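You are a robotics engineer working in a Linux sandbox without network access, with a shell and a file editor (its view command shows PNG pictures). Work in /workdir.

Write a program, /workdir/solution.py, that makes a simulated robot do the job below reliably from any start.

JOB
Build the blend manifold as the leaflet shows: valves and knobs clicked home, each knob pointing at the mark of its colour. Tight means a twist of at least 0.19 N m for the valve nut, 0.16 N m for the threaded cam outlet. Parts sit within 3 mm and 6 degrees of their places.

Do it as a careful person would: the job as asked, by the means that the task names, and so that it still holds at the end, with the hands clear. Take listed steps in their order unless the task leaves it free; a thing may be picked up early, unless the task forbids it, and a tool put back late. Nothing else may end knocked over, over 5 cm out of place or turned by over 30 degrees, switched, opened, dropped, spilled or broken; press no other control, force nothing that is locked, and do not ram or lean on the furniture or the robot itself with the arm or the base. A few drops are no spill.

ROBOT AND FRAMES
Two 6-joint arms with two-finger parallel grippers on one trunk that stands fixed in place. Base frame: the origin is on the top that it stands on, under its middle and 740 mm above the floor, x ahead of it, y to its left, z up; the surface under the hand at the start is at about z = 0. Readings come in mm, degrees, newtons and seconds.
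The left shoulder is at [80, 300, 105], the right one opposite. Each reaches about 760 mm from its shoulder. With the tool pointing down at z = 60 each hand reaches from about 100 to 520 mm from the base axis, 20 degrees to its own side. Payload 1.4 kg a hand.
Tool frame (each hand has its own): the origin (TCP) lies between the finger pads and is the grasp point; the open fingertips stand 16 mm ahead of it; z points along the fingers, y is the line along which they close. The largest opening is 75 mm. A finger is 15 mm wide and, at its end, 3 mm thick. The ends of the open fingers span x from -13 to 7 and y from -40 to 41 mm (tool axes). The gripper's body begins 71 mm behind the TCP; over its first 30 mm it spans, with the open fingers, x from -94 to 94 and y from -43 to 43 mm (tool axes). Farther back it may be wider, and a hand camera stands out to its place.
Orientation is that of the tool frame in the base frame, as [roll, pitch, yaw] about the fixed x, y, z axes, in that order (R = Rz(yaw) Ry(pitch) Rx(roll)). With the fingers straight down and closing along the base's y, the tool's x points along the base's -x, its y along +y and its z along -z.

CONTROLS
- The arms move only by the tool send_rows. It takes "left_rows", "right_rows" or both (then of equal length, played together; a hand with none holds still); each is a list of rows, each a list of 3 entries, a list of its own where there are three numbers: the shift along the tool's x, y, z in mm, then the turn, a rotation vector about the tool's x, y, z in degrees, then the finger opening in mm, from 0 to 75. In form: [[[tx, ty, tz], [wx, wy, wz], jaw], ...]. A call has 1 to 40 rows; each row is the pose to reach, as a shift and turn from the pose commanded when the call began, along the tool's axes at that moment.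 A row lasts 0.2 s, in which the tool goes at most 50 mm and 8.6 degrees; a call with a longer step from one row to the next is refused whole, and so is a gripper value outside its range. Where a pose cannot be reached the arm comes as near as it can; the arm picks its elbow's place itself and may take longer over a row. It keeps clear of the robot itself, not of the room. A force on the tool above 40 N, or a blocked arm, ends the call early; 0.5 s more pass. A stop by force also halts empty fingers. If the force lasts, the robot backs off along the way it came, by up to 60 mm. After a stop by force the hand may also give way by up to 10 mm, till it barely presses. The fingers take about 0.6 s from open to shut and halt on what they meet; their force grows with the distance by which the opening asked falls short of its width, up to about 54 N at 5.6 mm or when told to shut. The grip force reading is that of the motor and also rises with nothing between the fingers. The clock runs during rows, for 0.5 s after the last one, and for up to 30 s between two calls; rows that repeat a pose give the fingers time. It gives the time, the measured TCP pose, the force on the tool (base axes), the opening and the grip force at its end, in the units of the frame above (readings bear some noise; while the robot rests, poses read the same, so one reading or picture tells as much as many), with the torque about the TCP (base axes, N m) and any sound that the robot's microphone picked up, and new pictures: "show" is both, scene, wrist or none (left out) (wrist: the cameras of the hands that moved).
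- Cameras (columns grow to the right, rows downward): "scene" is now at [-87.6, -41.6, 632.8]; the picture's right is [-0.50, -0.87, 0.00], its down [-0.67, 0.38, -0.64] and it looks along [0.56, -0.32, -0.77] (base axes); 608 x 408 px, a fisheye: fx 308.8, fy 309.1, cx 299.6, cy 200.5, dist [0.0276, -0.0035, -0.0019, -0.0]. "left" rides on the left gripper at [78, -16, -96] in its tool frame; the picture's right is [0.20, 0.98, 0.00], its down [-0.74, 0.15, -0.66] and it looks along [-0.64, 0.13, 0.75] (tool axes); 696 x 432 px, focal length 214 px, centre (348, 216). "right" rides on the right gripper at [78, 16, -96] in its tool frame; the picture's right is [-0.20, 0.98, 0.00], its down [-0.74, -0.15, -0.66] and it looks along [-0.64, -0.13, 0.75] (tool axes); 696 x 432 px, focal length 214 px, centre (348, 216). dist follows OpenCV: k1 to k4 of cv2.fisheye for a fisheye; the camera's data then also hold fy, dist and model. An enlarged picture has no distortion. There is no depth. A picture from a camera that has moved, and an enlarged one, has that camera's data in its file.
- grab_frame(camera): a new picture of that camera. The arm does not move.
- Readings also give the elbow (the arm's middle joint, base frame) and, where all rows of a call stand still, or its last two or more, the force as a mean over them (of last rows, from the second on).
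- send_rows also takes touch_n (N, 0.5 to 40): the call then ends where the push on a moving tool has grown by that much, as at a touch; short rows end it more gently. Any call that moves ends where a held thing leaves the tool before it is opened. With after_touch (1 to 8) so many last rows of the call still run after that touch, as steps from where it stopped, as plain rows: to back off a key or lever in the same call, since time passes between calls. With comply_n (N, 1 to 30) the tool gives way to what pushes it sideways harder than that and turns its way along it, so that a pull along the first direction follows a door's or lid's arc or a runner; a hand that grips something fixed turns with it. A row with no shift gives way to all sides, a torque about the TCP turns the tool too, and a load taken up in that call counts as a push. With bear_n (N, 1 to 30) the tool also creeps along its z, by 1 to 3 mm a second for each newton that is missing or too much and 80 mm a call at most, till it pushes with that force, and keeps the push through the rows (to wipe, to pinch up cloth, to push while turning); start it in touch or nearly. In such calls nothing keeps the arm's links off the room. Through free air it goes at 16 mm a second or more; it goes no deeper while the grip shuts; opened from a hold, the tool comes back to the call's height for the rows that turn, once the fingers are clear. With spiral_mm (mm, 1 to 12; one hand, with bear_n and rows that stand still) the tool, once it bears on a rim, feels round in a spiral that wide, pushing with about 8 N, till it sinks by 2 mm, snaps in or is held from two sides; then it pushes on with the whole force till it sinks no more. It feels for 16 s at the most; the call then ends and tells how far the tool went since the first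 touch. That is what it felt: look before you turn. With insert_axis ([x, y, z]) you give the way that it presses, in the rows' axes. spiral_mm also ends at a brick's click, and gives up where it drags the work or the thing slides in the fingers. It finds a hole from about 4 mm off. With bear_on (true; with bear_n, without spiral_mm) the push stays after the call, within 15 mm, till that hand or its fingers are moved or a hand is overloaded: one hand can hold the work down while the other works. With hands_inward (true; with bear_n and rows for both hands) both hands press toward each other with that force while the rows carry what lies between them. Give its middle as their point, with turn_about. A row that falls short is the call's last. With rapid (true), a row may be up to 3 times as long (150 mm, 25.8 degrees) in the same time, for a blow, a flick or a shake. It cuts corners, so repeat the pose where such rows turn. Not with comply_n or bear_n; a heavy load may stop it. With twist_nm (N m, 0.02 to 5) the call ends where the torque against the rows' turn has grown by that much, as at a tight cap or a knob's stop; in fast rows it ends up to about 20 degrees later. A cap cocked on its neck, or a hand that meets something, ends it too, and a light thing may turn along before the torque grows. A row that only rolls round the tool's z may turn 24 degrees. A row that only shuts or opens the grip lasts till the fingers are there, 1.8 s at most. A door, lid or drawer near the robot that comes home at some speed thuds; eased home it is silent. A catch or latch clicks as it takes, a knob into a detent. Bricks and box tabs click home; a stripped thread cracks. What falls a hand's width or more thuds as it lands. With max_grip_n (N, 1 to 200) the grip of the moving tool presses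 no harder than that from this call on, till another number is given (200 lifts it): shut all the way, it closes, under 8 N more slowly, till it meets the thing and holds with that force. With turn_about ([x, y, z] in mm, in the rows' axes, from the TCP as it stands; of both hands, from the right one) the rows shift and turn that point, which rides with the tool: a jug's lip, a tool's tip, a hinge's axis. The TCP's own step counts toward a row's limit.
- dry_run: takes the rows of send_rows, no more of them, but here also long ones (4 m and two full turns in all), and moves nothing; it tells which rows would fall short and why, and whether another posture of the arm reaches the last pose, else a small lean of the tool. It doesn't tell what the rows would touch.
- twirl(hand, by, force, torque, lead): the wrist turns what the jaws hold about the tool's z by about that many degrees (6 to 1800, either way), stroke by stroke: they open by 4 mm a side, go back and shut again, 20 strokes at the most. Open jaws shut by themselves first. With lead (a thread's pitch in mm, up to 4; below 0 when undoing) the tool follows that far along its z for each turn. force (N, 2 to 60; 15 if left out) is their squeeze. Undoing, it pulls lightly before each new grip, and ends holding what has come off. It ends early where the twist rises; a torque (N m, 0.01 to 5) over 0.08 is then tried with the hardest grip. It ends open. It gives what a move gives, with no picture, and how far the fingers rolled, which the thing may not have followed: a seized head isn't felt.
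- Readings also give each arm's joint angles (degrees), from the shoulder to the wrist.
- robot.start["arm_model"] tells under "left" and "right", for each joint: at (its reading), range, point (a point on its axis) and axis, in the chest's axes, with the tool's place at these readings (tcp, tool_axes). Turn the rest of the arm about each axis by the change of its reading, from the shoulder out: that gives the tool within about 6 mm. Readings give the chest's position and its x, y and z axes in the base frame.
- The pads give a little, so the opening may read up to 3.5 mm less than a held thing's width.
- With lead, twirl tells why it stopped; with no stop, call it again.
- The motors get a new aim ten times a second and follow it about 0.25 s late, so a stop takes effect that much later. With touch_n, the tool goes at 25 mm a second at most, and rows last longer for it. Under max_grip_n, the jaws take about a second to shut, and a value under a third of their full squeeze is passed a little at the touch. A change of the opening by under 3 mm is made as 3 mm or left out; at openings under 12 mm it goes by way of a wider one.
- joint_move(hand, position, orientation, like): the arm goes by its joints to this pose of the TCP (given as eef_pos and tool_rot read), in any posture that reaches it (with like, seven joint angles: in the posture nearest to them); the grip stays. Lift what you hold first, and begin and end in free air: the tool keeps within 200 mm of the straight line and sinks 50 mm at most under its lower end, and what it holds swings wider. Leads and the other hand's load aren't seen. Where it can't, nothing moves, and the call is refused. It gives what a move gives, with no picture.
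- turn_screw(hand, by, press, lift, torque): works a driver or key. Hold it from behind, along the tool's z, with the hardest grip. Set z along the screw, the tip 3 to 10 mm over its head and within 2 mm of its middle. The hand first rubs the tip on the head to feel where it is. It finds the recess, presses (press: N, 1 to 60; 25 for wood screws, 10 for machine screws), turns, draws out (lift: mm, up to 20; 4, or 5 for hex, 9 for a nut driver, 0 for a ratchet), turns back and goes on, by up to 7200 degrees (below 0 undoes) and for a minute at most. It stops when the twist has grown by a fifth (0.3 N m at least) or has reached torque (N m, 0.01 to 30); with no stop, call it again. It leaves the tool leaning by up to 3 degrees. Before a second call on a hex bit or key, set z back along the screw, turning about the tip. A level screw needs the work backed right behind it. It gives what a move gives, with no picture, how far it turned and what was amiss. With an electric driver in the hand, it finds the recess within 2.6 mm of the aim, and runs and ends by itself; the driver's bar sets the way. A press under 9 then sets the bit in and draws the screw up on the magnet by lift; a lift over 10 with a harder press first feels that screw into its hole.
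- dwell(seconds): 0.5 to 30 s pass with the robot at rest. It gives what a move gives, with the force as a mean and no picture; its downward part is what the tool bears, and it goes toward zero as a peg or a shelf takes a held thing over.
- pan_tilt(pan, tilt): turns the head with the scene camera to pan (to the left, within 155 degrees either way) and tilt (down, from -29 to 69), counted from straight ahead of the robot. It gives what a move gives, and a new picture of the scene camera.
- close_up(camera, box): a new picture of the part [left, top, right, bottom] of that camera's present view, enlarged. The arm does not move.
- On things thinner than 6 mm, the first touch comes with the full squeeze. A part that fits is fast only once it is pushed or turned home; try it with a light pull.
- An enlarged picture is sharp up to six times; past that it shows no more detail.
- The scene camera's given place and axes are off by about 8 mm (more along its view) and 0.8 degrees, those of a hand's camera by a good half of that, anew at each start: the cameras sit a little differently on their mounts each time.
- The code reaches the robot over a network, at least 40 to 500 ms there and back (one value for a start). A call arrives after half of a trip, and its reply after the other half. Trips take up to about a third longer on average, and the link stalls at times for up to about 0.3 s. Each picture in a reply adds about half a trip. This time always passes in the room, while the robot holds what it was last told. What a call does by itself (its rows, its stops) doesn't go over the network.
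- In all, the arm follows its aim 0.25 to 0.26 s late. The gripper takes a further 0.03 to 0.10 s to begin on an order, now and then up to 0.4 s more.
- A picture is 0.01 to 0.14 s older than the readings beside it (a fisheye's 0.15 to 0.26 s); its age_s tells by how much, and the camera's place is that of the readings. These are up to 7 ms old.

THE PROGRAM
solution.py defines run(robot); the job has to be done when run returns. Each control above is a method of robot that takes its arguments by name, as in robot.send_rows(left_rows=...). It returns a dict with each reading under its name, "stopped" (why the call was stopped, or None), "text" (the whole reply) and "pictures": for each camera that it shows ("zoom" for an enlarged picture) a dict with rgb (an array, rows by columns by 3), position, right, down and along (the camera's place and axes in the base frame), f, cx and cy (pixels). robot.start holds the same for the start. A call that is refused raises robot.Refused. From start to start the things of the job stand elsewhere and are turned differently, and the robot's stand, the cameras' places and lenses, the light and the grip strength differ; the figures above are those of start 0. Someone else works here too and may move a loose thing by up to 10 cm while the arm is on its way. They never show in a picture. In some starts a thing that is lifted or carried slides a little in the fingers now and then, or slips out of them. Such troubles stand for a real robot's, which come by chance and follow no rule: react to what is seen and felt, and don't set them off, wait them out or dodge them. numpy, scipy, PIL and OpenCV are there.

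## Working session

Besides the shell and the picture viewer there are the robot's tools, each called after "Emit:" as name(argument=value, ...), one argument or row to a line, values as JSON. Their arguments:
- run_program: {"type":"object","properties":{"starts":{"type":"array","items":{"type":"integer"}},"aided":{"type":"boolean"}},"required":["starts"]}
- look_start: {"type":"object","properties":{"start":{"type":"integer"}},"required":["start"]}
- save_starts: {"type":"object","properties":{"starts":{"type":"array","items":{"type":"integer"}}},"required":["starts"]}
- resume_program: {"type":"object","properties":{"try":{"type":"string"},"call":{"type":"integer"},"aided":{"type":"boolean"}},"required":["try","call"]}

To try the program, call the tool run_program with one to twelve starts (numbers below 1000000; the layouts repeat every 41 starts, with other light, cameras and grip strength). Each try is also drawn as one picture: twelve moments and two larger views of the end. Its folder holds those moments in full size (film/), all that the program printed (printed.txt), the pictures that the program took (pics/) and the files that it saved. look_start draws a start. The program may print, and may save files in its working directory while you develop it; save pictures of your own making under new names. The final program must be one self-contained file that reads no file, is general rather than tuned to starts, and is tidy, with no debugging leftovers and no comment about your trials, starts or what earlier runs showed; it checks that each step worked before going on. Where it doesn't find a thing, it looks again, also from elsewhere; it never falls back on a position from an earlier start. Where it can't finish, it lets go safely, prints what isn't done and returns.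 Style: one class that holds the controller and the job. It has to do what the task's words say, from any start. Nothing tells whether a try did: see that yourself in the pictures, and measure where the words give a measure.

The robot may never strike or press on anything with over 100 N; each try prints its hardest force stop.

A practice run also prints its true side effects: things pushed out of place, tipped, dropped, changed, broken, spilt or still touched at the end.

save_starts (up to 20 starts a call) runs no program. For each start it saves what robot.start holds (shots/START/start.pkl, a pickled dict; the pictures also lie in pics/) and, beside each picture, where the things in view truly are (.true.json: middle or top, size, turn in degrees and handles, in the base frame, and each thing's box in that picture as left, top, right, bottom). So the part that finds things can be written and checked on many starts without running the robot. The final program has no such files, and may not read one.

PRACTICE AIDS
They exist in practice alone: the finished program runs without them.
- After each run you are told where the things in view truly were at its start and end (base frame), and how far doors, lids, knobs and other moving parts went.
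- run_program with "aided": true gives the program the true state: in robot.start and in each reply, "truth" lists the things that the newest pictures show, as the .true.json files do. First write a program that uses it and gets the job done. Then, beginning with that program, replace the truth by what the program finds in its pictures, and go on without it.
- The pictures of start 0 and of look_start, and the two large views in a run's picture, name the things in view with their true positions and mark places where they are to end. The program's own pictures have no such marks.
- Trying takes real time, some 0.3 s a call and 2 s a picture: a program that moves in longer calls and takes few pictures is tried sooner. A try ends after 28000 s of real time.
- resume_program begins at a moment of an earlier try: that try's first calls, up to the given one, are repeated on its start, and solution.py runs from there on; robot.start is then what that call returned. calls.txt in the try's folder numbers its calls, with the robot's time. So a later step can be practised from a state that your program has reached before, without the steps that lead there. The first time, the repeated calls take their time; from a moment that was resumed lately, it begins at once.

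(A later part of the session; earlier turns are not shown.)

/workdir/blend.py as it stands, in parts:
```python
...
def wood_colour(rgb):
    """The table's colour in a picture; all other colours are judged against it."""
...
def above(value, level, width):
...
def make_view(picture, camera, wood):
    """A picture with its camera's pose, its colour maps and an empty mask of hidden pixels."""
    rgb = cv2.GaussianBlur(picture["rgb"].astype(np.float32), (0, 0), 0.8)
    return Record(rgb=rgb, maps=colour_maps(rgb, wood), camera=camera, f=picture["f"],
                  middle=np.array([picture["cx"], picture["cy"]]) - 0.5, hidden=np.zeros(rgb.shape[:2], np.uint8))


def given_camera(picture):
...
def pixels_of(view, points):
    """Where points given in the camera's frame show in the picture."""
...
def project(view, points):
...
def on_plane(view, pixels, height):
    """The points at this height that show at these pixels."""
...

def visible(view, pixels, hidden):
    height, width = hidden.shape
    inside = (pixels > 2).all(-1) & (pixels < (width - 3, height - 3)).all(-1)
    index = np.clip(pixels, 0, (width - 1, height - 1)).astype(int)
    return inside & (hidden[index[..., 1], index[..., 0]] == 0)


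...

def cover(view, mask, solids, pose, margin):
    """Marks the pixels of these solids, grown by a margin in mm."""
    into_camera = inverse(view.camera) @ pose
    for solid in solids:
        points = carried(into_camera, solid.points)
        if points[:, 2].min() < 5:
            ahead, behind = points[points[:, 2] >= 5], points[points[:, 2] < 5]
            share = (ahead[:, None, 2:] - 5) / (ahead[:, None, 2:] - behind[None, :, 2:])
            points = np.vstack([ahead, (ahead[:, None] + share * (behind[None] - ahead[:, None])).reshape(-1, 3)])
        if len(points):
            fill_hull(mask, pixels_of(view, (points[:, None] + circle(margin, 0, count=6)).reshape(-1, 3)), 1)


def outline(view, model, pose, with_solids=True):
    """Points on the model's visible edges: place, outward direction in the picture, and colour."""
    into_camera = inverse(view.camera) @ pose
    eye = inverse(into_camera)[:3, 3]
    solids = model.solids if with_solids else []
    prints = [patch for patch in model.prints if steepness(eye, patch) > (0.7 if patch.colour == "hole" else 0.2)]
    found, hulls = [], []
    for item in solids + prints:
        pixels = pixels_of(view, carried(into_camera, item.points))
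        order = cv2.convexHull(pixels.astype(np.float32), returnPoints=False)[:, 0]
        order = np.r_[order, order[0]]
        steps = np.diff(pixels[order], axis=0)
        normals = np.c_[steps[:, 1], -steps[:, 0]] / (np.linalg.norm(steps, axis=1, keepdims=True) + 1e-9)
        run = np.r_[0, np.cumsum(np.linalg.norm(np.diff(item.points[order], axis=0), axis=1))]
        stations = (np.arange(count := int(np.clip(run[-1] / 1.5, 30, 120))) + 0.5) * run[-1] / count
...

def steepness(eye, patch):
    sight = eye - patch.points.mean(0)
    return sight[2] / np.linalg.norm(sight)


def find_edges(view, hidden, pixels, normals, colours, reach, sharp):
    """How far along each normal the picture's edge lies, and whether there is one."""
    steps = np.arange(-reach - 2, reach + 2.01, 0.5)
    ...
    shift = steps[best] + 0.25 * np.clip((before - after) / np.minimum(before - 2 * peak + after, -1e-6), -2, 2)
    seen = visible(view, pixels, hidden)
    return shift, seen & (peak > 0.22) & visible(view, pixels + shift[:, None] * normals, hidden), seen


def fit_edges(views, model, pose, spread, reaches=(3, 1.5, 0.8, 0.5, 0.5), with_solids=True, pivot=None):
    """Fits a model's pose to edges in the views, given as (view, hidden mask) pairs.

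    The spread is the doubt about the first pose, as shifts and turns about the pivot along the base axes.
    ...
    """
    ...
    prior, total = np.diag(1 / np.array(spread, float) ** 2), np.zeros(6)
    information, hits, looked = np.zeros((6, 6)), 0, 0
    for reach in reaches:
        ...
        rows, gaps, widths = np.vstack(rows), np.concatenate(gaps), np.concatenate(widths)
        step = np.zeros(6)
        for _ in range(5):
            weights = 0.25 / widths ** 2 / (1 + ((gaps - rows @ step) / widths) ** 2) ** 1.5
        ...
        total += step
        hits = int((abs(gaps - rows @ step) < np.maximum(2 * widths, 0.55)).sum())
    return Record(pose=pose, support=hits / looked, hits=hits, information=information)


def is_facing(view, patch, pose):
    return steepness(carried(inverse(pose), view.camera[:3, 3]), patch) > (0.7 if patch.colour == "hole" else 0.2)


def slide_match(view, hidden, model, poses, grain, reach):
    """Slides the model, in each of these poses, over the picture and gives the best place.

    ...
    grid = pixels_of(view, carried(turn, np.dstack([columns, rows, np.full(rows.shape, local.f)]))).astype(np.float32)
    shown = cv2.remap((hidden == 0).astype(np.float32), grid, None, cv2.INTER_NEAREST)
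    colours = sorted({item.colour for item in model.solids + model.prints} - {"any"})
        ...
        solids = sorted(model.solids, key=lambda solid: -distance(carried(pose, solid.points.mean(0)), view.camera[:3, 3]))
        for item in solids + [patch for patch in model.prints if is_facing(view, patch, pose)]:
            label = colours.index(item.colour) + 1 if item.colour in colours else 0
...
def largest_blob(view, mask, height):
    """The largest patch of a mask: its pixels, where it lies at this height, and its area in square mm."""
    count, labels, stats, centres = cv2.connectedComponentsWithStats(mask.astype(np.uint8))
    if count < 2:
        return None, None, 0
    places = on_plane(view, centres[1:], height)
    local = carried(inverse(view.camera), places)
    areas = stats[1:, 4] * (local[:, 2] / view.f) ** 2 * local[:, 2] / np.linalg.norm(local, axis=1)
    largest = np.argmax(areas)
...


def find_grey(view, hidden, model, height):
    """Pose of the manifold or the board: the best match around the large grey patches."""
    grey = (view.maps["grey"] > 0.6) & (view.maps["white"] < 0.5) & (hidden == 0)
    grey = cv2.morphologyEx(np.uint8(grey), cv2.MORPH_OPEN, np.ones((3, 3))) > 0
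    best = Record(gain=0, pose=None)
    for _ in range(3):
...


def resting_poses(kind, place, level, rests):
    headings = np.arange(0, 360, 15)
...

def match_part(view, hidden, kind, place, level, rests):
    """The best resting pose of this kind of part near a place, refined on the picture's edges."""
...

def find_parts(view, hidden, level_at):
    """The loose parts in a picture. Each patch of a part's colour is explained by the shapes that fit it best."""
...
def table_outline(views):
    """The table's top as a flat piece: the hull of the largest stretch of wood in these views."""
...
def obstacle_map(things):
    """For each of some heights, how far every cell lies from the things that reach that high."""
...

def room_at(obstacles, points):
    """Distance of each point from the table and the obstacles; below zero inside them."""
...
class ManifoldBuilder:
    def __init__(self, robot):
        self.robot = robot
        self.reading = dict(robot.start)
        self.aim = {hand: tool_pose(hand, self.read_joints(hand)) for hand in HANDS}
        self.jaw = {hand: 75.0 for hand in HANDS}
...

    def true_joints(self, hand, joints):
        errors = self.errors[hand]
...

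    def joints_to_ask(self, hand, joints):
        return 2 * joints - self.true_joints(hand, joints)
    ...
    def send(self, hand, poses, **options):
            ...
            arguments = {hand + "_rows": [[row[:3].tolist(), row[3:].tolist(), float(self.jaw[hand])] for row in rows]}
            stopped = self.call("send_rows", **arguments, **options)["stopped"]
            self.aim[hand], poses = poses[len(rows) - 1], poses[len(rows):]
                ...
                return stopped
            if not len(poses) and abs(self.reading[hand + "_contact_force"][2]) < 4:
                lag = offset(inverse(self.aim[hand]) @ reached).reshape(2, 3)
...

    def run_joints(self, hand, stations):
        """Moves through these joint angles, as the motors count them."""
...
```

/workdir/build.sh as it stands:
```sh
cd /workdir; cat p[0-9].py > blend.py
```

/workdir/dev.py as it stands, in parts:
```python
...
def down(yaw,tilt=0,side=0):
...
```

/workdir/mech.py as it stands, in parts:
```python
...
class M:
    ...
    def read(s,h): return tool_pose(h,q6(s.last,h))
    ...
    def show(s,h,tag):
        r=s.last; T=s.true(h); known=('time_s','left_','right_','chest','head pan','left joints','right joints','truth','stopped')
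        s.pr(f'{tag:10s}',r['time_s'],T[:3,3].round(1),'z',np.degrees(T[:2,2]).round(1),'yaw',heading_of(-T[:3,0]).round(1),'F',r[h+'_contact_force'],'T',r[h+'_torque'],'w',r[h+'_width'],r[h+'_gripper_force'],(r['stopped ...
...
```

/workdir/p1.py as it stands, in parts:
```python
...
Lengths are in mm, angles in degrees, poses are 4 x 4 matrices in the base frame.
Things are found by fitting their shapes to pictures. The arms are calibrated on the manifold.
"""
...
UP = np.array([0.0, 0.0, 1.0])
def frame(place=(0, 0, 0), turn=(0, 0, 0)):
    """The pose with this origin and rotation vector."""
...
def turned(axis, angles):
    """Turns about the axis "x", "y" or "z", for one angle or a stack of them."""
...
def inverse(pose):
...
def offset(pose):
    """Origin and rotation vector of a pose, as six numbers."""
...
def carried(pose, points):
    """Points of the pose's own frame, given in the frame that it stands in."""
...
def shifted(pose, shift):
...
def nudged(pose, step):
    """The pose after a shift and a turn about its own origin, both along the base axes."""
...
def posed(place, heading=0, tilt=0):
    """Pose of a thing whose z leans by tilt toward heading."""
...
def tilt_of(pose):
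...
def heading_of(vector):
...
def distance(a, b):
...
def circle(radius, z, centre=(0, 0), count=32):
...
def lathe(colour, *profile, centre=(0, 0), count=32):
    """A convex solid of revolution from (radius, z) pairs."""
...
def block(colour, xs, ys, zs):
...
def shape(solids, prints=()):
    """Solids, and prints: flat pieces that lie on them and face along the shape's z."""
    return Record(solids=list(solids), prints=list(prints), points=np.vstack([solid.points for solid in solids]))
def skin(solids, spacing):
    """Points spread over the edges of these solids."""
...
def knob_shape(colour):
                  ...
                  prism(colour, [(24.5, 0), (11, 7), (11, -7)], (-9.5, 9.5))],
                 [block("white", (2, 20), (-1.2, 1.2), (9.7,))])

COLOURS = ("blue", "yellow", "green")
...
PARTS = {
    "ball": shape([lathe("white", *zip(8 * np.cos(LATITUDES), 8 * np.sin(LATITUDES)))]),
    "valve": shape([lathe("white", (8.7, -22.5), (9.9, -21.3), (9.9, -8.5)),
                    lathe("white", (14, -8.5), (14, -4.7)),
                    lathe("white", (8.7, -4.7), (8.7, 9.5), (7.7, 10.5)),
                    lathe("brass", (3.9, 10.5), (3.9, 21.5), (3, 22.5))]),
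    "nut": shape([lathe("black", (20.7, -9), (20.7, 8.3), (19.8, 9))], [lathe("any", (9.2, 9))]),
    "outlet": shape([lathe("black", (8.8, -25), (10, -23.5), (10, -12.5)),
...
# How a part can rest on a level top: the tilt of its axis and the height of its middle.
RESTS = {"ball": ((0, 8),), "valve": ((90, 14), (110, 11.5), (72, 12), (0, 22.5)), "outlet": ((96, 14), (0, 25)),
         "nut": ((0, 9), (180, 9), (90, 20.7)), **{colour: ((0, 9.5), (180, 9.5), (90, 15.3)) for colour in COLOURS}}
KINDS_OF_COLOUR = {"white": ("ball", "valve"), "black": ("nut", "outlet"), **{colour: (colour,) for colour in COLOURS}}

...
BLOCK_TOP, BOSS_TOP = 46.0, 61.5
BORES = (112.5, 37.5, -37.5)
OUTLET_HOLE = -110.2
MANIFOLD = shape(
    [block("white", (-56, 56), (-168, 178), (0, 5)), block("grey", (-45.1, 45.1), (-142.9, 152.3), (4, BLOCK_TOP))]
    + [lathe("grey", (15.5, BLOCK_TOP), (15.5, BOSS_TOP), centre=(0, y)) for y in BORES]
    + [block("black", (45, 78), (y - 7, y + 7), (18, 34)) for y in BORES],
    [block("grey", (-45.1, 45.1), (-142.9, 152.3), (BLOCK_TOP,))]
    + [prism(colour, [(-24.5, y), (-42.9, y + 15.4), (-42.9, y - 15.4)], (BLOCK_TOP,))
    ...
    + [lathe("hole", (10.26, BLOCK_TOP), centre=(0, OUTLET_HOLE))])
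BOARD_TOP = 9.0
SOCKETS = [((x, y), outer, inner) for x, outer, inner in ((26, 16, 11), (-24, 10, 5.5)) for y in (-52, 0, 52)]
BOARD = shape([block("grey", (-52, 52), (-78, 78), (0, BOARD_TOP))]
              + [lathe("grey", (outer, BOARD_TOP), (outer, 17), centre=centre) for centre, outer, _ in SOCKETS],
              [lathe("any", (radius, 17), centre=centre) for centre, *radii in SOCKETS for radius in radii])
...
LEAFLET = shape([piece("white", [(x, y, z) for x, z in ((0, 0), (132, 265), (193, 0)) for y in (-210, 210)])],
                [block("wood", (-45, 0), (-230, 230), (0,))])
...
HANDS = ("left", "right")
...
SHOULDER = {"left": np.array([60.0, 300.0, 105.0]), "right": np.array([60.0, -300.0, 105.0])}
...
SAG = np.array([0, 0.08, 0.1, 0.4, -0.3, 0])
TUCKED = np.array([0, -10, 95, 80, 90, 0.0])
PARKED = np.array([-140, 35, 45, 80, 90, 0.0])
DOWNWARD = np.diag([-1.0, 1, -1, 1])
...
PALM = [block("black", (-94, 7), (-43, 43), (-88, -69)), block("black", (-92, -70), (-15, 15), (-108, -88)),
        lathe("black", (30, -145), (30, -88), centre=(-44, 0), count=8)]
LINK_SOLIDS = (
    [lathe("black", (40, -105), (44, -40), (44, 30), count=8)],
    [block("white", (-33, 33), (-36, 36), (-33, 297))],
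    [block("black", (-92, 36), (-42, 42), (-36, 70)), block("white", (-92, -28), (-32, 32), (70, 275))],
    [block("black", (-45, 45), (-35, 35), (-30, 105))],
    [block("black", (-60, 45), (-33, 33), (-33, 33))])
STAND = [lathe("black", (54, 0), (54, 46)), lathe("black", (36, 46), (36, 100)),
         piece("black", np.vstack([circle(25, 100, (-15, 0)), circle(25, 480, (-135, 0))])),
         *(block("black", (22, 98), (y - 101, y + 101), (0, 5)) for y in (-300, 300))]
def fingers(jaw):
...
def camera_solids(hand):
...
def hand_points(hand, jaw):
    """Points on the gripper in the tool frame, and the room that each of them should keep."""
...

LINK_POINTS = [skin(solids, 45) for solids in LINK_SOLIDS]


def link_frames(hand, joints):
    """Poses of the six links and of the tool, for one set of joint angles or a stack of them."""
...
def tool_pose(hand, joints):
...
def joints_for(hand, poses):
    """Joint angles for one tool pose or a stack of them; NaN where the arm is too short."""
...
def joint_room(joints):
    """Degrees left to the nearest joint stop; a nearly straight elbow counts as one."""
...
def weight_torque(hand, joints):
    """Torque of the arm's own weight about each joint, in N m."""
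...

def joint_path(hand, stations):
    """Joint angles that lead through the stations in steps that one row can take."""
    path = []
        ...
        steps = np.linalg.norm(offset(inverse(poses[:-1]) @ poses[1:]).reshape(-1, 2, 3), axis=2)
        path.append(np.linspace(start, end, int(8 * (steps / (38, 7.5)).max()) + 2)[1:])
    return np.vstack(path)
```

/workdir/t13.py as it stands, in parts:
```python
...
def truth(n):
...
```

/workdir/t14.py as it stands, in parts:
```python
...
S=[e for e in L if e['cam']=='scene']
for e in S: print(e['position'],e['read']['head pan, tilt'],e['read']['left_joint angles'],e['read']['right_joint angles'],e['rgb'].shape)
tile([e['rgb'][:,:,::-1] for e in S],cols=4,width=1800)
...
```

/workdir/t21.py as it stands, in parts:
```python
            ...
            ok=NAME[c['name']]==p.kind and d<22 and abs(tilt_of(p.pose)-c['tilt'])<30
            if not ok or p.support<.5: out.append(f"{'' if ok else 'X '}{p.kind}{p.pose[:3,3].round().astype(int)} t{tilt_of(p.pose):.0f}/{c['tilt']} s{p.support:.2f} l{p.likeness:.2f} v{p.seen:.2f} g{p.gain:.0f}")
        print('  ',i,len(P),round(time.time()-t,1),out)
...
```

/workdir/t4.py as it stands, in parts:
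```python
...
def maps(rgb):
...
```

```bash
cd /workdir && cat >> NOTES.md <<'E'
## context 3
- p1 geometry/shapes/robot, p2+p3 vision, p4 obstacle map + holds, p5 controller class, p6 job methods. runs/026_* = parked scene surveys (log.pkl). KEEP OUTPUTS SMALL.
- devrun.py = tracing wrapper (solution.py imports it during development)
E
python - <<'E'
s=open('p1.py').read()
s=s.replace('''[block("white", (2, 20), (-1.2, 1.2), (9.7,))])''','''[block("any", (2, 20), (-1.2, 1.2), (9.7,)), lathe("any", (4.2, -9.5))])''')
s=s.replace('''[lathe("any", (9.2, 9))]),''','''[lathe("any", (9.2, 9)), lathe("any", (15.5, -9))]),''')
s=s.replace('''"""Solids, and prints: flat pieces that lie on them and face along the shape's z."""''','''"""Solids, and prints: flat pieces that lie on their tops or undersides."""''')
s=s.replace('''RESTS = {"ball": ((0, 8),), "valve": ((90, 14), (110, 11.5), (72, 12), (0, 22.5)), "outlet": ((96, 14), (0, 25)),
         "nut": ((0, 9), (180, 9), (90, 20.7)), **{colour: ((0, 9.5), (180, 9.5), (90, 15.3)) for colour in COLOURS}}
''','''RESTS = {"ball": ((0, 8),), "valve": ((90, 14), (0, 22.5), (110, 11.5), (72, 12)), "outlet": ((96, 14), (0, 25)),
         "nut": ((0, 9),), **{colour: ((0, 9.5),) for colour in COLOURS}}
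TUMBLED = {"nut": ((90, 20.7), (180, 9)), **{colour: ((90, 15.3), (180, 9.5)) for colour in COLOURS}}
''')
s=s.replace('''BOARD_TOP = 9.0''','''# Where each part goes, in the leaflet's order: its kind and its place along the manifold.
STEPS = ([(kind, y) for kind in ("ball", "valve", "nut") for y in BORES]
         + list(zip(COLOURS, BORES)) + [("outlet", OUTLET_HOLE)])
# Heights of a part's middle on the manifold: clear above its seat, set on it, and home.
HEIGHTS = {"ball": (80, 69.5, 34), "valve": (93, 81.5, 70), "nut": (108, 66, 60), "outlet": (80, 64, 59),
           **{colour: (109, 90, 88) for colour in COLOURS}}
PITCH, TIGHT = 2.0, 0.42

BOARD_TOP = 9.0''')
s=s.replace('''LINK_POINTS = [skin(solids, 45) for solids in LINK_SOLIDS]
''','''FOREARM_POINTS = {2: skin([block("white", (-92, -28), (-32, 32), (150, 275))], 45),
                  3: skin(LINK_SOLIDS[3], 45), 4: skin(LINK_SOLIDS[4], 45)}
PART_POINTS = {kind: skin(model.solids, 8) for kind, model in PARTS.items()}
''')
open('p1.py','w').write(s)

s=open('p2.py').read()
s=s.replace('''    eye = inverse(into_camera)[:3, 3]
    solids = model.solids if with_solids else []
    prints = [patch for patch in model.prints if steepness(eye, patch) > (0.7 if patch.colour == "hole" else 0.2)]
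''','''    solids, prints = model.solids if with_solids else [], facing_prints(view, model, pose)
''')
a=s.index('def steepness'); b=s.index('def find_edges')
s=s[:a]+s[b:]
s=s.replace('''def outline(''','''def facing_prints(view, model, pose):
    """The prints that the camera sees; a hole only counts where it is seen from well above."""
    eye, prints = carried(inverse(pose), view.camera[:3, 3]), []
    for patch in model.prints:
        middle = patch.points.mean(0)
        steepness = (eye - middle)[2] / distance(eye, middle) * (-1 if middle[2] < 0 else 1)
        if steepness > (0.7 if patch.colour == "hole" else 0.2):
            prints.append(patch)
    return prints


def outline(''')
s=s.replace('''def fit_edges(views, model, pose, spread, reaches=(3, 1.5, 0.8, 0.5, 0.5), with_solids=True, pivot=None):
    """Fits a model's pose to edges in the views, given as (view, hidden mask) pairs.
''','''def fit_edges(view, hidden, model, pose, spread, reach=3, with_solids=True, pivot=None):
    """Fits a model's pose to the edges that lie within reach of its outline.
''')
a=s.index('    information, hits, looked = np.zeros'); b=s.index('        step = np.zeros(6)\n        for _ in range(5)')
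s=s[:a]+'''    for width in [w for w in (8, 6, 4, 3, 1.5, 0.8, 0.5, 0.5) if w <= reach]:
        points, normals, colours = outline(view, model, pose, with_solids)
        world = carried(pose, points)
        local = carried(inverse(view.camera), world)
        shown = (local[:, 2] > 15) & visible(pixels_of(view, local), hidden)
        if shown.sum() < 12:
            return Record(pose=pose, support=0.0, hits=0, information=np.zeros((6, 6)))
        world, local, normals, colours = world[shown], local[shown], normals[shown], colours[shown]
        scale = view.f / local[:, 2]
        window = max(2.0, round(width * np.median(scale)))
        shifts, good = find_edges(view, hidden, pixels_of(view, local), normals, colours, window, width < 1)
        across = np.c_[normals, -(normals * local[:, :2]).sum(1) / local[:, 2]] @ view.camera[:3, :3].T
        rows = np.c_[across, np.radians(np.cross(world - pivot - total[:3], across))][good]
        gaps, widths = (shifts / scale)[good], np.maximum(width / 3, 0.45 / scale)[good]
'''+s[b:]
s=s.replace('''        hits = int((abs(gaps - rows @ step) < np.maximum(2 * widths, 0.55)).sum())
    return Record(pose=pose, support=hits / looked,''','''    hits = int((abs(gaps - rows @ step) < np.maximum(2 * widths, 0.55)).sum())
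    return Record(pose=pose, support=hits / shown.sum(),''')
s=s.replace('def visible(view, pixels, hidden)','def visible(pixels, hidden)')
s=s.replace('''    seen = visible(view, pixels, hidden)
    return shift, seen & (peak > 0.22) & visible(view, pixels + shift[:, None] * normals, hidden), seen''','''    return shift, (peak > 0.22) & visible(pixels + shift[:, None] * normals, hidden)''')
s=s.replace('''def cover(view, mask, solids, pose, margin):
    """Marks the pixels of these solids, grown by a margin in mm."""
    into_camera = inverse(view.camera) @ pose
''','''def silhouette(view, solids, pose, margin):
    """The pixels of these solids, grown by a margin in mm."""
    mask, into_camera = np.zeros(view.rgb.shape[:2], np.uint8), inverse(view.camera) @ pose
''')
s=s.replace('''circle(margin, 0, count=6)).reshape(-1, 3)), 1)
''','''circle(margin, 0, count=6)).reshape(-1, 3)), 1)
    return mask > 0
''')
s=s.replace('''    """A picture with its camera's pose, its colour maps and an empty mask of hidden pixels."""''','''    """A picture with its camera's pose and its colour maps."""''')
s=s.replace('''                  middle=np.array([picture["cx"], picture["cy"]]) - 0.5, hidden=np.zeros(rgb.shape[:2], np.uint8))
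''','''                  middle=np.array([picture["cx"], picture["cy"]]) - 0.5)


def seen_from(view, pose):
    """The same view with all places counted in the frame of this pose."""
    return Record(**{**vars(view), "camera": inverse(pose) @ view.camera})
''')
s=s.replace("(hidden[index[..., 1], index[..., 0]] == 0)","~hidden[index[..., 1], index[..., 0]]")
open('p2.py','w').write(s)

s=open('p3.py').read()
s=s[:s.index('def is_facing')]+s[s.index('def slide_match'):s.index('def resting_poses')]
s=s.replace("solids + [patch for patch in model.prints if is_facing(view, patch, pose)]","solids + facing_prints(view, model, pose)")
s=s.replace("(hidden == 0).astype","(~hidden).astype").replace("(hidden == 0)","~hidden")
s=s.replace('''    count, labels, stats, centres = cv2.connectedComponentsWithStats(mask.astype(np.uint8))
    if count < 2:
        return None, None, 0
    places = on_plane(view, centres[1:], height)
    local = carried(inverse(view.camera), places)
''','''    mask = cv2.morphologyEx(np.uint8(mask), cv2.MORPH_OPEN, np.ones((3, 3)))
    count, labels, stats, centres = cv2.connectedComponentsWithStats(mask)
    if count < 2:
        return None, None, 0
    places = on_plane(view, centres[1:], height)
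    local = carried(inverse(view.camera), places)
''')
s=s.replace('''    grey = cv2.morphologyEx(np.uint8(grey), cv2.MORPH_OPEN, np.ones((3, 3))) > 0\n''','')
s+='''def resting_poses(kind, place, tilt):
    return posed(place, np.arange(0, 360, 15) if tilt % 180 or kind in COLOURS else [0], tilt)


def at_rest(kind, pose):
    """The same pose without a round part's spin, and exactly level if it stands on an end."""
    tilt = 0 if kind == "ball" else tilt_of(pose)
    if 20 < tilt < 160:
        return pose if kind in COLOURS else posed(pose[:3, 3], heading_of(pose[:3, 2]), tilt)
    tilt = 0 if tilt < 90 else 180
    return posed(pose[:3, 3], heading_of(pose[:3, 0]) + tilt if kind in COLOURS else 0, tilt)


def match_part(view, hidden, kinds, pixel, level, closely):
    """The part, of one of these kinds, that best explains the picture near a pixel; None if none does.

    The level is the height of what it rests on. A close look also tries poses that only a fall leads to.
    """
    matches = []
    for kind in kinds:
        for rest in RESTS[kind] + (TUMBLED.get(kind, ()) if closely else ()):
            poses = resting_poses(kind, on_plane(view, pixel, level + rest[1]), rest[0])
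            matches.append(slide_match(view, hidden, PARTS[kind], poses, 1.25, 24))
            matches[-1].kind, matches[-1].is_usual = kind, rest in RESTS[kind]
    most, parts = max(match.gain for match in matches), []
    for match in matches:
        if match.gain >= max(0.75 * most, 25) and match.likeness > 0.62 and match.seen > 0.4:
            model, free = PARTS[match.kind], level > 0 or 20 < tilt_of(match.pose) < 160
            spread = (4, 4, 5 if level > 0 else 1.2, *(2 * [8 if free else 0.5]), 12)
            fit = fit_edges(view, hidden, model, match.pose, spread)
            halo = silhouette(view, model.solids, fit.pose, 7) & ~silhouette(view, model.solids, fit.pose, 2) & ~hidden
            if fit.support > 0.45 and view.maps[model.solids[0].colour][halo].sum() <= 0.35 * halo.sum():
                parts.append(Record(kind=match.kind, pose=at_rest(match.kind, fit.pose), seen=match.seen,
                                    merit=fit.support + 0.5 * match.gain / most + 0.12 * match.is_usual))
    return max(parts, key=lambda part: part.merit, default=None)


def find_parts(view, hidden, level_at):
    """The loose parts in a picture; level_at gives the height of the top that shows at a pixel."""
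    parts = []
    for colour, kinds in KINDS_OF_COLOUR.items():
        mask = view.maps[colour] > 0.55
        for _ in range(14):
            blob, place, area = largest_blob(view, mask & ~hidden, 12)
            if area < (70 if colour == "white" else 200):
                break
            pixel = project(view, place)
            part = match_part(view, hidden, kinds, pixel, level_at(view, pixel), False) if area < 5000 else None
            if part is None:
                mask = mask & ~blob
            else:
                parts.append(part)
                hidden = hidden | silhouette(view, PARTS[part.kind].solids, part.pose, 1.5)
    return parts
'''
open('p3.py','w').write(s)

s=open('p4.py').read()
s+='''

def room_for(obstacles, hand, joints, jaw, load=None):
    """How much room the hand, its load and the forearm have to spare at each set of joint angles."""
    frames, (points, margins) = link_frames(hand, joints), hand_points(hand, round(jaw))
    room = (room_at(obstacles, carried(frames[-1], points)) - margins).min(-1)
    for link, points in FOREARM_POINTS.items():
        room = np.minimum(room, room_at(obstacles, carried(frames[link], points)).min(-1) - 12)
    if load is not None:
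        room = np.minimum(room, room_at(obstacles, carried(frames[-1] @ load.hold, PART_POINTS[load.kind])).min(-1))
    return room


# ---------------------------------------------------------------- ways to hold a part

WIDTHS = {"ball": 16, "valve": 17.4, "nut": 41.4, "outlet": 23.6, **{colour: 31 for colour in COLOURS}}
# The point of a part's axis that the fingers pinch: when they point along it, and how much higher when they lean.
PINCHES = {"ball": (0, 0), "valve": (1.5, 4.8), "nut": (0, 2), "outlet": (8, 4), **{c: (0, 2) for c in COLOURS}}
LIFT = 35


def hold_of(kind, lean, depth=11, pointer=0):
    """Pose of a part in the tool frame, its axis leaning by so much from the fingers' direction."""
    base, rise = PINCHES[kind]
    pinch = base + rise * abs(np.sin(np.radians(lean))) * (1 if abs(lean) < 100 else -1)
    return frame((0, 0, depth)) @ turned("y", lean) @ turned("x", 180) @ frame((0, 0, -pinch), (0, 0, pointer))


@lru_cache(maxsize=None)
def holds_of(kind, is_tumbled):
    """All holds worth trying, and what speaks against each."""
    leans = [0] if kind == "ball" else range(-180, 180, 15) if is_tumbled else range(-70, 71, 10)
    pointers = (-30, -15, 0, 15, 30, 150, 180, 210) if kind in COLOURS else (0,)
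    choices = [(lean, depth, pointer) for lean in leans for depth in (11, 13) for pointer in pointers]
    costs = [0.3 * (depth - 11) + abs(np.sin(np.radians(pointer))) + (abs(pointer) > 90) for _, depth, pointer in choices]
    return np.array([hold_of(kind, *choice) for choice in choices]), np.array(costs)


def spins_of(kind):
    """The turns that leave a part looking the same."""
    spins = turned("z", [0] if kind in COLOURS else np.arange(0, 360, 15))
    if kind == "ball":
        spins = (spins[:, None] @ turned("y", np.arange(-48, 49, 12))).reshape(-1, 4, 4)
    return spins


def backed_off(tools, length):
    """The tool raised as steeply as it can be without a finger passing through what lies between the two."""
    closing = tools[..., :3, 1]
    way = UP - closing * closing[..., 2:]
    return shifted(tools, length * way / (np.linalg.norm(way, axis=-1, keepdims=True) + 1e-9))


def lined_up(kind, pose, goal):
    """The pose at the goal that a part in this pose reaches with the least turn."""
    if kind in COLOURS:
        return goal
    axis = np.zeros(3) if kind == "ball" else np.cross(pose[:3, 2], goal[:3, 2])
    sine = np.linalg.norm(axis)
    turn = axis / (sine + 1e-12) * np.degrees(np.arctan2(sine, pose[:3, 2] @ goal[:3, 2]))
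    return nudged(pose, np.r_[goal[:3, 3] - pose[:3, 3], turn])
'''
open('p4.py','w').write(s)
E
cat > p5.py <<'E'


# ---------------------------------------------------------------- the controller and the job

CAMERAS = (*HANDS, "scene")
# Doubt about each camera's errors: its mount (shift, turn), then its arm's joint offsets and sag.
ERROR_SPREAD = np.array([[4] * 3 + [0.5] * 3 + [2] * 6 + [0.15] * 6] * 2 + [[8] * 3 + [0.7] * 3 + [1] * 12])
SURVEY = ((190, 170), (470, 130), (190, -200), (470, -230), (150, -570), (450, -560), (700, -350))


class Setback(Exception):
    """A step went wrong in a way that a fresh look and another try may mend."""


class ManifoldBuilder:
    def __init__(self, robot):
        self.robot = robot
        self.reading = dict(robot.start)
        pictures = robot.start["pictures"]
        self.aim = {hand: tool_pose(hand, self.read_joints(hand)) for hand in HANDS}
        self.jaw = {hand: 75.0 for hand in HANDS}
        self.mount = {hand: inverse(self.aim[hand]) @ given_camera(pictures[hand]) for hand in HANDS}
        self.lens = {hand: pictures[hand] for hand in HANDS}
        self.wood = {camera: wood_colour(pictures[camera]["rgb"]) for camera in CAMERAS}
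        self.errors = dict(zip(CAMERAS, np.zeros(ERROR_SPREAD.shape)))
        self.sightings = []
        self.manifold = self.board = self.leaflet = self.table = None
        self.loose, self.seated = [], []
        self.held = None
        self.clicked = False
        self.setbacks = 0
        self.random = np.random.default_rng(0)

    # ------------------------------------------------------------ readings

    def call(self, control, **arguments):
        try:
            reply = getattr(self.robot, control)(**arguments)
        except self.robot.Refused as refusal:
            raise Setback(f"{control} was refused: {refusal}") from refusal
        self.reading.update(reply)
        self.clicked |= any(line.startswith("heard") and ("snap" in line or "click" in line)
                            for line in reply["text"].splitlines())
        return reply

    def read_joints(self, hand):
        return np.delete(self.reading[hand + "_joint angles"], 2)

    def true_joints(self, hand, joints):
        errors = self.errors[hand]
        return joints + errors[6:12] + (SAG + errors[12:]) * weight_torque(hand, joints)

    def joints_to_ask(self, hand, joints):
        return 2 * joints - self.true_joints(hand, joints)

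    def joints(self, hand):
        return self.true_joints(hand, self.read_joints(hand))

    def tool(self, hand):
        return tool_pose(hand, self.joints(hand))

    def push(self, hand):
        """How hard the tool presses down."""
        return self.reading[hand + "_contact_force"][2]

    def is_holding(self, hand, kind):
        return -4.5 < self.reading[hand + "_width"] - WIDTHS[kind] < 2.5

    # ------------------------------------------------------------ motion

    def send(self, hand, poses, **options):
        """Runs the tool through poses as the motors count them; tells why it stopped early, if it did."""
        while len(poses):
            rows = offset(inverse(self.aim[hand]) @ np.array(poses[:40]))
            rows = rows[:np.argmax(np.r_[np.linalg.norm(rows[:, 3:], axis=1) > 165, True])]
            arguments = {hand + "_rows": [[row[:3].tolist(), row[3:].tolist(), float(self.jaw[hand])] for row in rows]}
            stopped = self.call("send_rows", **arguments, **options)["stopped"]
            self.aim[hand], poses = poses[len(rows) - 1], poses[len(rows):]
            reached = tool_pose(hand, self.read_joints(hand))
            if stopped or "bear_n" in options:
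                self.aim[hand] = reached
            elif not len(poses) and abs(self.push(hand)) < 4:
                lag = offset(inverse(self.aim[hand]) @ reached).reshape(2, 3)
                excess = np.clip(1 - np.array([1.2, 0.6]) / (np.linalg.norm(lag, axis=1) + 1e-9), 0, 1)
                self.aim[hand] = self.aim[hand] @ frame(*(lag * excess[:, None]))
            if self.held and self.held.hand == hand and not self.is_holding(hand, self.held.kind):
                raise Setback(f"the {self.held.kind} slipped in the fingers")
            if stopped:
                return stopped
        return None

    def run_joints(self, hand, stations):
        path = joint_path(hand, [joints_for(hand, self.aim[hand]), *self.joints_to_ask(hand, np.array(stations))])
        stopped = self.send(hand, tool_pose(hand, np.vstack([path, path[-1]])))
        if stopped:
            raise Setback("a move was stopped: " + stopped)

    def run_line(self, hand, end, pace, **options):
        """Goes straight to a pose as the motors count it, by pace mm a row."""
        step = offset(inverse(self.aim[hand]) @ end)
        count = int(max(np.linalg.norm(step[:3]) / pace, np.linalg.norm(step[3:]) / 4)) + 1
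        shares = np.r_[np.arange(1, count + 1) / count, 1]
        return self.send(hand, [self.aim[hand] @ frame(*(share * step).reshape(2, 3)) for share in shares], **options)

    def asked(self, hand, tools):
        """The poses to ask for so that the tool truly gets to these."""
        joints = joints_for(hand, tools)
        if np.isnan(joints).any():
            raise Setback("a pose is out of reach")
        return tool_pose(hand, self.joints_to_ask(hand, joints))

    def glide(self, hand, tool, pace=12, **options):
        return self.run_line(hand, self.asked(hand, tool), pace, **options)

    def shift(self, hand, way, pace=12, **options):
        return self.run_line(hand, shifted(self.aim[hand], way), pace, **options)

    def settle(self, hand, tool):
        """Goes to a pose in free air and takes out what friction leaves over."""
        self.glide(hand, tool)
        for _ in range(3):
            gap = tool[:3, 3] - self.tool(hand)[:3, 3]
            if np.linalg.norm(gap) < 0.8:
                break
            self.shift(hand, 0.8 * gap)
        if distance(tool[:3, 3], self.tool(hand)[:3, 3]) > 4:
            raise Setback("the hand does not get to its place")

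    def ease(self, hand):
        """Rises till the tool hardly presses."""
        for _ in range(3):
            if self.push(hand) < 4:
                break
            self.shift(hand, UP * (self.push(hand) - 2) / 3)

    def set_jaw(self, hand, jaw, **options):
        self.jaw[hand] = min(jaw, 75)
        self.send(hand, [self.aim[hand]] * 3, **options)

    def obstacles(self, without=None):
        things = [solid.points for solid in STAND] + [circle(55, 370, SHOULDER[hand]) for hand in HANDS]
        things.append(carried(self.manifold, block("wall", (400, 700), (-1500, 1500), (800,)).points))
        things += [carried(self.leaflet, block("step", (front - 12, 205), (-222, 222), (top,)).points)
                   for front, top in ((0, 46), (22, 100), (48, 155), (76, 210), (104, 268))]
        placed = [(MANIFOLD, self.manifold)] + [(PARTS[part.kind], part.pose) for part in self.loose + self.seated
                                                if part is not without]
        if self.board is not None:
            placed.append((BOARD, self.board))
        return obstacle_map(things + [carried(pose, solid.points) for model, pose in placed for solid in model.solids])

    def travel(self, hand, goal, margin=14):
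        """Goes to these joint angles by the shortest of some ways that keeps clear of everything."""
        def detours(joints):
            tucked = np.r_[joints[0], TUCKED[1:5], joints[5]]
            raised = joints_for(hand, shifted(tool_pose(hand, joints), 55 * UP))
            return [[], [joints + 0.35 * (tucked - joints)], [tucked]] + (
                [[raised], [raised, tucked]] if joint_room(raised) > 3 else [])

        obstacles, start, best = self.obstacles(), self.joints(hand), (np.inf, None)
        for leaving in detours(start):
            for arriving in detours(goal):
                stations = [start, *leaving, *arriving[::-1], goal]
                path = np.vstack([start, joint_path(hand, stations, (9, 4))])
                room = room_for(obstacles, hand, path, self.jaw[hand], self.held)
                if room.min() > min(room[0], room[-1], 3) - 1.5 and len(path) + (margin - room).clip(0).sum() < best[0]:
                    best = (len(path) + (margin - room).clip(0).sum(), stations[1:])
        if best[1] is None:
            raise Setback("there is no clear way")
        self.run_joints(hand, best[1])

    def tuck(self, hand):
        """Draws the hand up and in, and swings the arm out of the scene camera's way."""
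        swing = self.joints(hand)[0]
        if abs(swing - PARKED[0]) > 10:
            self.run_joints(hand, [np.r_[swing, TUCKED[1:]], np.r_[PARKED[0], TUCKED[1:]], PARKED])

    def park(self, hand):
        if abs(self.joints(hand)[0] - PARKED[0]) > 10:
            self.travel(hand, np.r_[self.joints(hand)[0], TUCKED[1:]])
            self.tuck(hand)

    def take_turn(self, hand):
        """Leaves the table to this hand."""
        self.park(HANDS[hand == "left"])
        if abs(self.joints(hand)[0] - PARKED[0]) <= 10:
            self.run_joints(hand, [np.r_[PARKED[0], TUCKED[1:]], np.r_[-50, TUCKED[1:]]])

    # ------------------------------------------------------------ looking

    def camera_pose(self, camera, source):
        """True pose of a camera; the source is its arm's joint readings, or the scene camera's given pose."""
        if camera != "scene":
            source = tool_pose(camera, self.true_joints(camera, source)) @ self.mount[camera]
        return source @ frame(*self.errors[camera][:6].reshape(2, 3))

    def look(self, camera, box=None):
        """A new view, with the mask of the pixels that the robot hides."""
        if box is None:
            picture = self.call("grab_frame", camera=camera)["pictures"][camera]
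        else:
            picture = self.call("close_up", camera=camera, box=[int(side) for side in box])["pictures"]["zoom"]
        source = given_camera(picture) if camera == "scene" else self.read_joints(camera)
        view = make_view(picture, self.camera_pose(camera, source), self.wood[camera])
        view.name, view.source, view.arms = camera, source, silhouette(view, STAND, np.eye(4), 14)
        view.fingers = np.zeros_like(view.arms)
        for hand in HANDS:
            frames, gripper = link_frames(hand, self.joints(hand)), fingers(self.reading[hand + "_width"]) + PALM
            if hand == camera:
                view.fingers = silhouette(view, gripper, frames[-1], 1.2)
                bodies = zip(LINK_SOLIDS[:2], frames)
            else:
                bodies = [*zip(LINK_SOLIDS, frames), (gripper + camera_solids(hand), frames[-1])]
            for solids, pose in bodies:
                view.arms |= silhouette(view, solids, pose, 14)
        view.hidden = view.arms | view.fingers
        return view

    def zoom(self, hand, points, margin):
        """An enlarged view of these points and a margin in mm round them."""
        lens, size = self.lens[hand], np.array(self.lens[hand]["rgb"].shape[1::-1])
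        local = carried(inverse(self.camera_pose(hand, self.read_joints(hand))), points)
        pixels = pixels_of(Record(f=lens["f"], middle=np.array([lens["cx"], lens["cy"]])), local).clip(0, size)
        span = np.ptp(pixels, axis=0) + 2 * margin * lens["f"] / max(local[:, 2].mean(), 50)
        half = size * np.clip((span / size).max(), 1 / 6, 1) / 2
        middle = np.clip((pixels.min(0) + pixels.max(0)) / 2, half, size - half)
        return self.look(hand, np.r_[middle - half, middle + half])

    def look_from_head(self, place, span=200):
        sight = np.r_[place[:2], 0] - self.robot.start["pictures"]["scene"]["position"]
        tilt = np.degrees(np.arctan2(-sight[2], np.linalg.norm(sight[:2])))
        picture = self.call("pan_tilt", pan=float(heading_of(sight)), tilt=float(min(tilt, 68)))["pictures"]["scene"]
        middle = np.array(picture["rgb"].shape[1::-1]) / 2
        return self.look("scene", np.r_[middle - span / 2, middle + span / 2])

    def covered(self, view, parts, margin=2):
        """The pixels that the robot, what it holds, or these parts hide."""
        hidden = view.hidden
        if self.held:
            parts = [*parts, Record(kind=self.held.kind, pose=self.tool(self.held.hand) @ self.held.hold)]
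        for part in parts:
            hidden = hidden | silhouette(view, PARTS[part.kind].solids, part.pose, margin)
        return hidden

    def clutter(self, view):
        """The pixels where no loose part is to be sought."""
        top = silhouette(view, MANIFOLD.prints[:1], self.manifold, 0)
        sides = silhouette(view, MANIFOLD.solids, self.manifold, 2.5) & ~top
        table = silhouette(view, [self.table], np.eye(4), 0) | top
        return self.covered(view, self.seated, 4) | sides | ~table | silhouette(view, LEAFLET.solids, self.leaflet, 10)

    def level_at(self, view, pixel):
        """Height of the top on which a part rests that shows at this pixel."""
        for pose, model, top in ((self.manifold, MANIFOLD.prints[0], BLOCK_TOP), (self.board, BOARD.solids[0], BOARD_TOP)):
            if pose is not None:
                place = carried(inverse(pose), on_plane(view, pixel, top + 10))[:2]
                if (place > model.points.min(0)[:2] - 6).all() and (place < model.points.max(0)[:2] + 6).all():
                    return top
        return 0

    def observe(self, view):
        """Brings the list of loose parts up to date with a view."""
        def is_plain(part):
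            sight = view.camera[:3, 3] - part.pose[:3, 3]
            return np.linalg.norm(sight) < 2 * view.f and sight[2] > 0.4 * np.linalg.norm(sight)

        hidden = self.clutter(view)
        found = [part for part in find_parts(view, hidden, self.level_at) if is_plain(part)
                 and min(distance(part.pose[:3, 3], SHOULDER[hand]) for hand in HANDS) < 760]
        for part in list(self.loose):
            twins = [new for new in found if distance(new.pose[:3, 3], part.pose[:3, 3]) < 20]
            shown = visible(project(view, carried(part.pose, PART_POINTS[part.kind])), hidden).mean()
            if is_plain(part) and shown > 0.9 or any(new.seen >= min(part.seen, 0.9) for new in twins):
                self.loose = [other for other in self.loose if other is not part]
            else:
                found = [new for new in found if all(new is not twin for twin in twins)]
        self.loose += found

    def viewpoints(self, hand, target, near, far, margin):
        """Joint angles from which the hand's camera sees a point past its fingers, and its lines of sight."""
        count, uniform = 5000, self.random.uniform
        tools = turned("z", uniform(0, 360, count)) @ DOWNWARD @ turned("y", uniform(-55, 30, count))
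        tools = tools @ turned("x", uniform(-30, 30, count))
        rays = np.c_[uniform(-0.6, 0.6, count), uniform(0.12, 0.6, count), np.ones(count)]
        rays *= (uniform(near, far, count) / np.linalg.norm(rays, axis=1))[:, None]
        tools = shifted(tools, target - np.einsum("nij,nj->ni", tools[:, :3, :3], carried(self.mount[hand], rays)))
        joints, eyes = joints_for(hand, tools), carried(tools, self.mount[hand][:3, 3])
        keep = np.flatnonzero((joint_room(joints) > 8) & (eyes[:, 2] - target[2] > 0.4 * np.linalg.norm(rays, axis=1)))
        obstacles = self.obstacles()
        keep = keep[room_for(obstacles, hand, joints[keep], 75) > margin]
        if not len(keep):
            raise Setback("the hand finds no place to look from")
        sights = eyes[keep] - target
        beam = target + sights[:, None] * np.linspace(0.2, 0.7, 12)[:, None]
        return joints[keep], sights, room_at(obstacles, beam).min(1)

    def go_and_look(self, hand, target, slant=20, length=170, near=None):
        """Brings the hand's camera to where it sees a point from about this slant and distance."""
        self.take_turn(hand)
        joints, sights, beam_room = self.viewpoints(hand, target, 0.85 * length, 2 * length, 18)
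        lengths = np.linalg.norm(sights, axis=1)
        slants = np.degrees(np.arccos(sights[:, 2] / lengths))
        way = abs(joints - (self.joints(hand) if near is None else near)).sum(1)
        costs = (slants - slant).clip(0) / 6 + abs(lengths - length) / 35 + (20 - beam_room).clip(0) / 3 + way / 70
        self.travel(hand, joints[np.argmin(costs + self.doubt(costs.shape))])

    def doubt(self, size):
        """Chance added to costs, so that a step that has failed is tried in another way."""
        return self.random.uniform(0, 0.8 * min(self.setbacks, 5), size)

    # ------------------------------------------------------------ calibration

    def sight(self, view, fit, anchor):
        """Keeps what a fit of the "manifold" or the "fingers" says about the camera's pose."""
        noise = [0.5] * 3 + [0.12] * 3 if anchor == "manifold" else [0.3] * 3 + [0.2] * 3
        covariance = inverse(fit.information + 1e-4 * np.eye(6)) + np.diag(noise) ** 2
        self.sightings.append(Record(camera=view.name, source=view.source, anchor=anchor,
                                     pose=inverse(fit.pose) @ view.camera, weight=inverse(np.linalg.cholesky(covariance))))

    def calibrate(self):
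        """Finds the errors of arms and cameras, and the manifold's place, that best explain all sightings."""
        groups = [[entry for entry in self.sightings if (entry.camera, entry.anchor) == key]
                  for key in sorted({(entry.camera, entry.anchor) for entry in self.sightings})]

        def misfit(values):
            self.manifold = posed((*values[:2], 0), values[2])
            self.errors = dict(zip(CAMERAS, values[3:].reshape(ERROR_SPREAD.shape) * ERROR_SPREAD))
            terms = [values[3:]]
            for group in groups:
                camera, sources = group[0].camera, np.array([entry.source for entry in group])
                anchors = self.manifold if group[0].anchor == "manifold" else tool_pose(
                    camera, self.true_joints(camera, sources))
                seen, reckoned = anchors @ np.array([entry.pose for entry in group]), self.camera_pose(camera, sources)
                gaps = np.c_[(seen - reckoned)[:, :3, 3], offset(seen @ inverse(reckoned))[:, 3:]]
                terms.append(np.einsum("nij,nj->ni", [entry.weight for entry in group], gaps).ravel())
            return np.concatenate(terms)

        errors = np.array([self.errors[camera] for camera in CAMERAS]) / ERROR_SPREAD
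        first = np.r_[self.manifold[:2, 3], heading_of(self.manifold[:3, 0]), errors.ravel()]
        misfit(least_squares(misfit, first, loss="soft_l1", f_scale=2.5, max_nfev=5).x)

    def sight_manifold(self, view):
        """Finds the manifold near its known place in a view, and calibrates with it."""
        match = slide_match(view, view.hidden, MANIFOLD, self.manifold @ turned("z", (-5, 0, 5)), 3, 45)
        fit = fit_edges(view, view.hidden, MANIFOLD, match.pose, (12, 12, 12, 2.5, 2.5, 2.5), 8, False, view.camera[:3, 3])
        if fit.support > 0.55 and fit.hits > 120:
            self.sight(view, fit, "manifold")
            self.calibrate()
            return True
        return False

    def sight_fingers(self, hand, jaw):
        self.set_jaw(hand, jaw)
        tips, tool = shape(fingers(self.reading[hand + "_width"])[:4]), self.tool(hand)
        view = self.zoom(hand, carried(tool, tips.points), 12)
        hidden = view.arms | silhouette(view, fingers(self.reading[hand + "_width"])[4:], tool, 8)
        fit = fit_edges(view, hidden, tips, tool, (5, 5, 5, 0.5, 0.5, 0.5), 8, pivot=view.camera[:3, 3])
        if fit.support > 0.5:
            self.sight(view, fit, "fingers")
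            self.calibrate()

    def calibrate_arm(self, hand):
        """Shows the fingers to the hand's camera, then the manifold from postures that differ widely."""
        self.take_turn(hand)
        for jaw in (40, 75):
            self.sight_fingers(hand, jaw)
        joints, sights, _ = self.viewpoints(hand, carried(self.manifold, (0, 20, BLOCK_TOP)), 200, 450, 60)
        steep = np.argsort(-sights[:, 2] / np.linalg.norm(sights, axis=1))[:max(len(joints) * 2 // 3, 12)]
        joints, chosen = joints[steep], [0]
        scaled = joints / (20, 20, 25, 25, 25, 60)
        while len(chosen) < 9:
            chosen.append(np.argmax(np.linalg.norm(scaled[:, None] - scaled[chosen], axis=2).min(1)))
        tour, seen = list(joints[chosen]), 0
        while tour:
            self.travel(hand, tour.pop(np.argmin([abs(stop - self.joints(hand)).max() for stop in tour])), 55)
            seen += self.sight_manifold(self.zoom(hand, carried(self.manifold, MANIFOLD.points), 25))
        if seen < 5:
            raise Setback(f"the {hand} camera does not make out the manifold")

    def find_furniture(self, overview, table):
        """Finds the leaflet and the parts board, once the manifold's place is known."""
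        overview.camera = self.camera_pose("scene", overview.source)
        hidden = overview.hidden | silhouette(overview, MANIFOLD.solids, self.manifold, 5)
        hidden |= ~silhouette(overview, [table], np.eye(4), 0)
        self.leaflet = self.manifold @ frame((195, 0, 0))
        for reach, turns in ((150, np.arange(-24, 25, 4)), (30, np.arange(-4, 5))):
            self.leaflet = slide_match(overview, hidden, LEAFLET, self.leaflet @ turned("z", turns), 5, reach).pose
        board = find_grey(overview, hidden, BOARD, BOARD_TOP)
        if board is not None:
            view = self.look_from_head(board[:3, 3], 100)
            fits = [fit_edges(view, view.hidden, BOARD, pose, (5, 5, 0.3, 0.1, 0.1, 4), 6)
                    for pose in board @ turned("z", (0, 180))]
            self.board = max(fits, key=lambda fit: fit.hits).pose

    def find_manifold(self):
        """Looks for the manifold from the head, in several directions if need be; gives the view that shows it."""
        for place in ((400, -170), (400, 100), (300, -450), (650, -170)):
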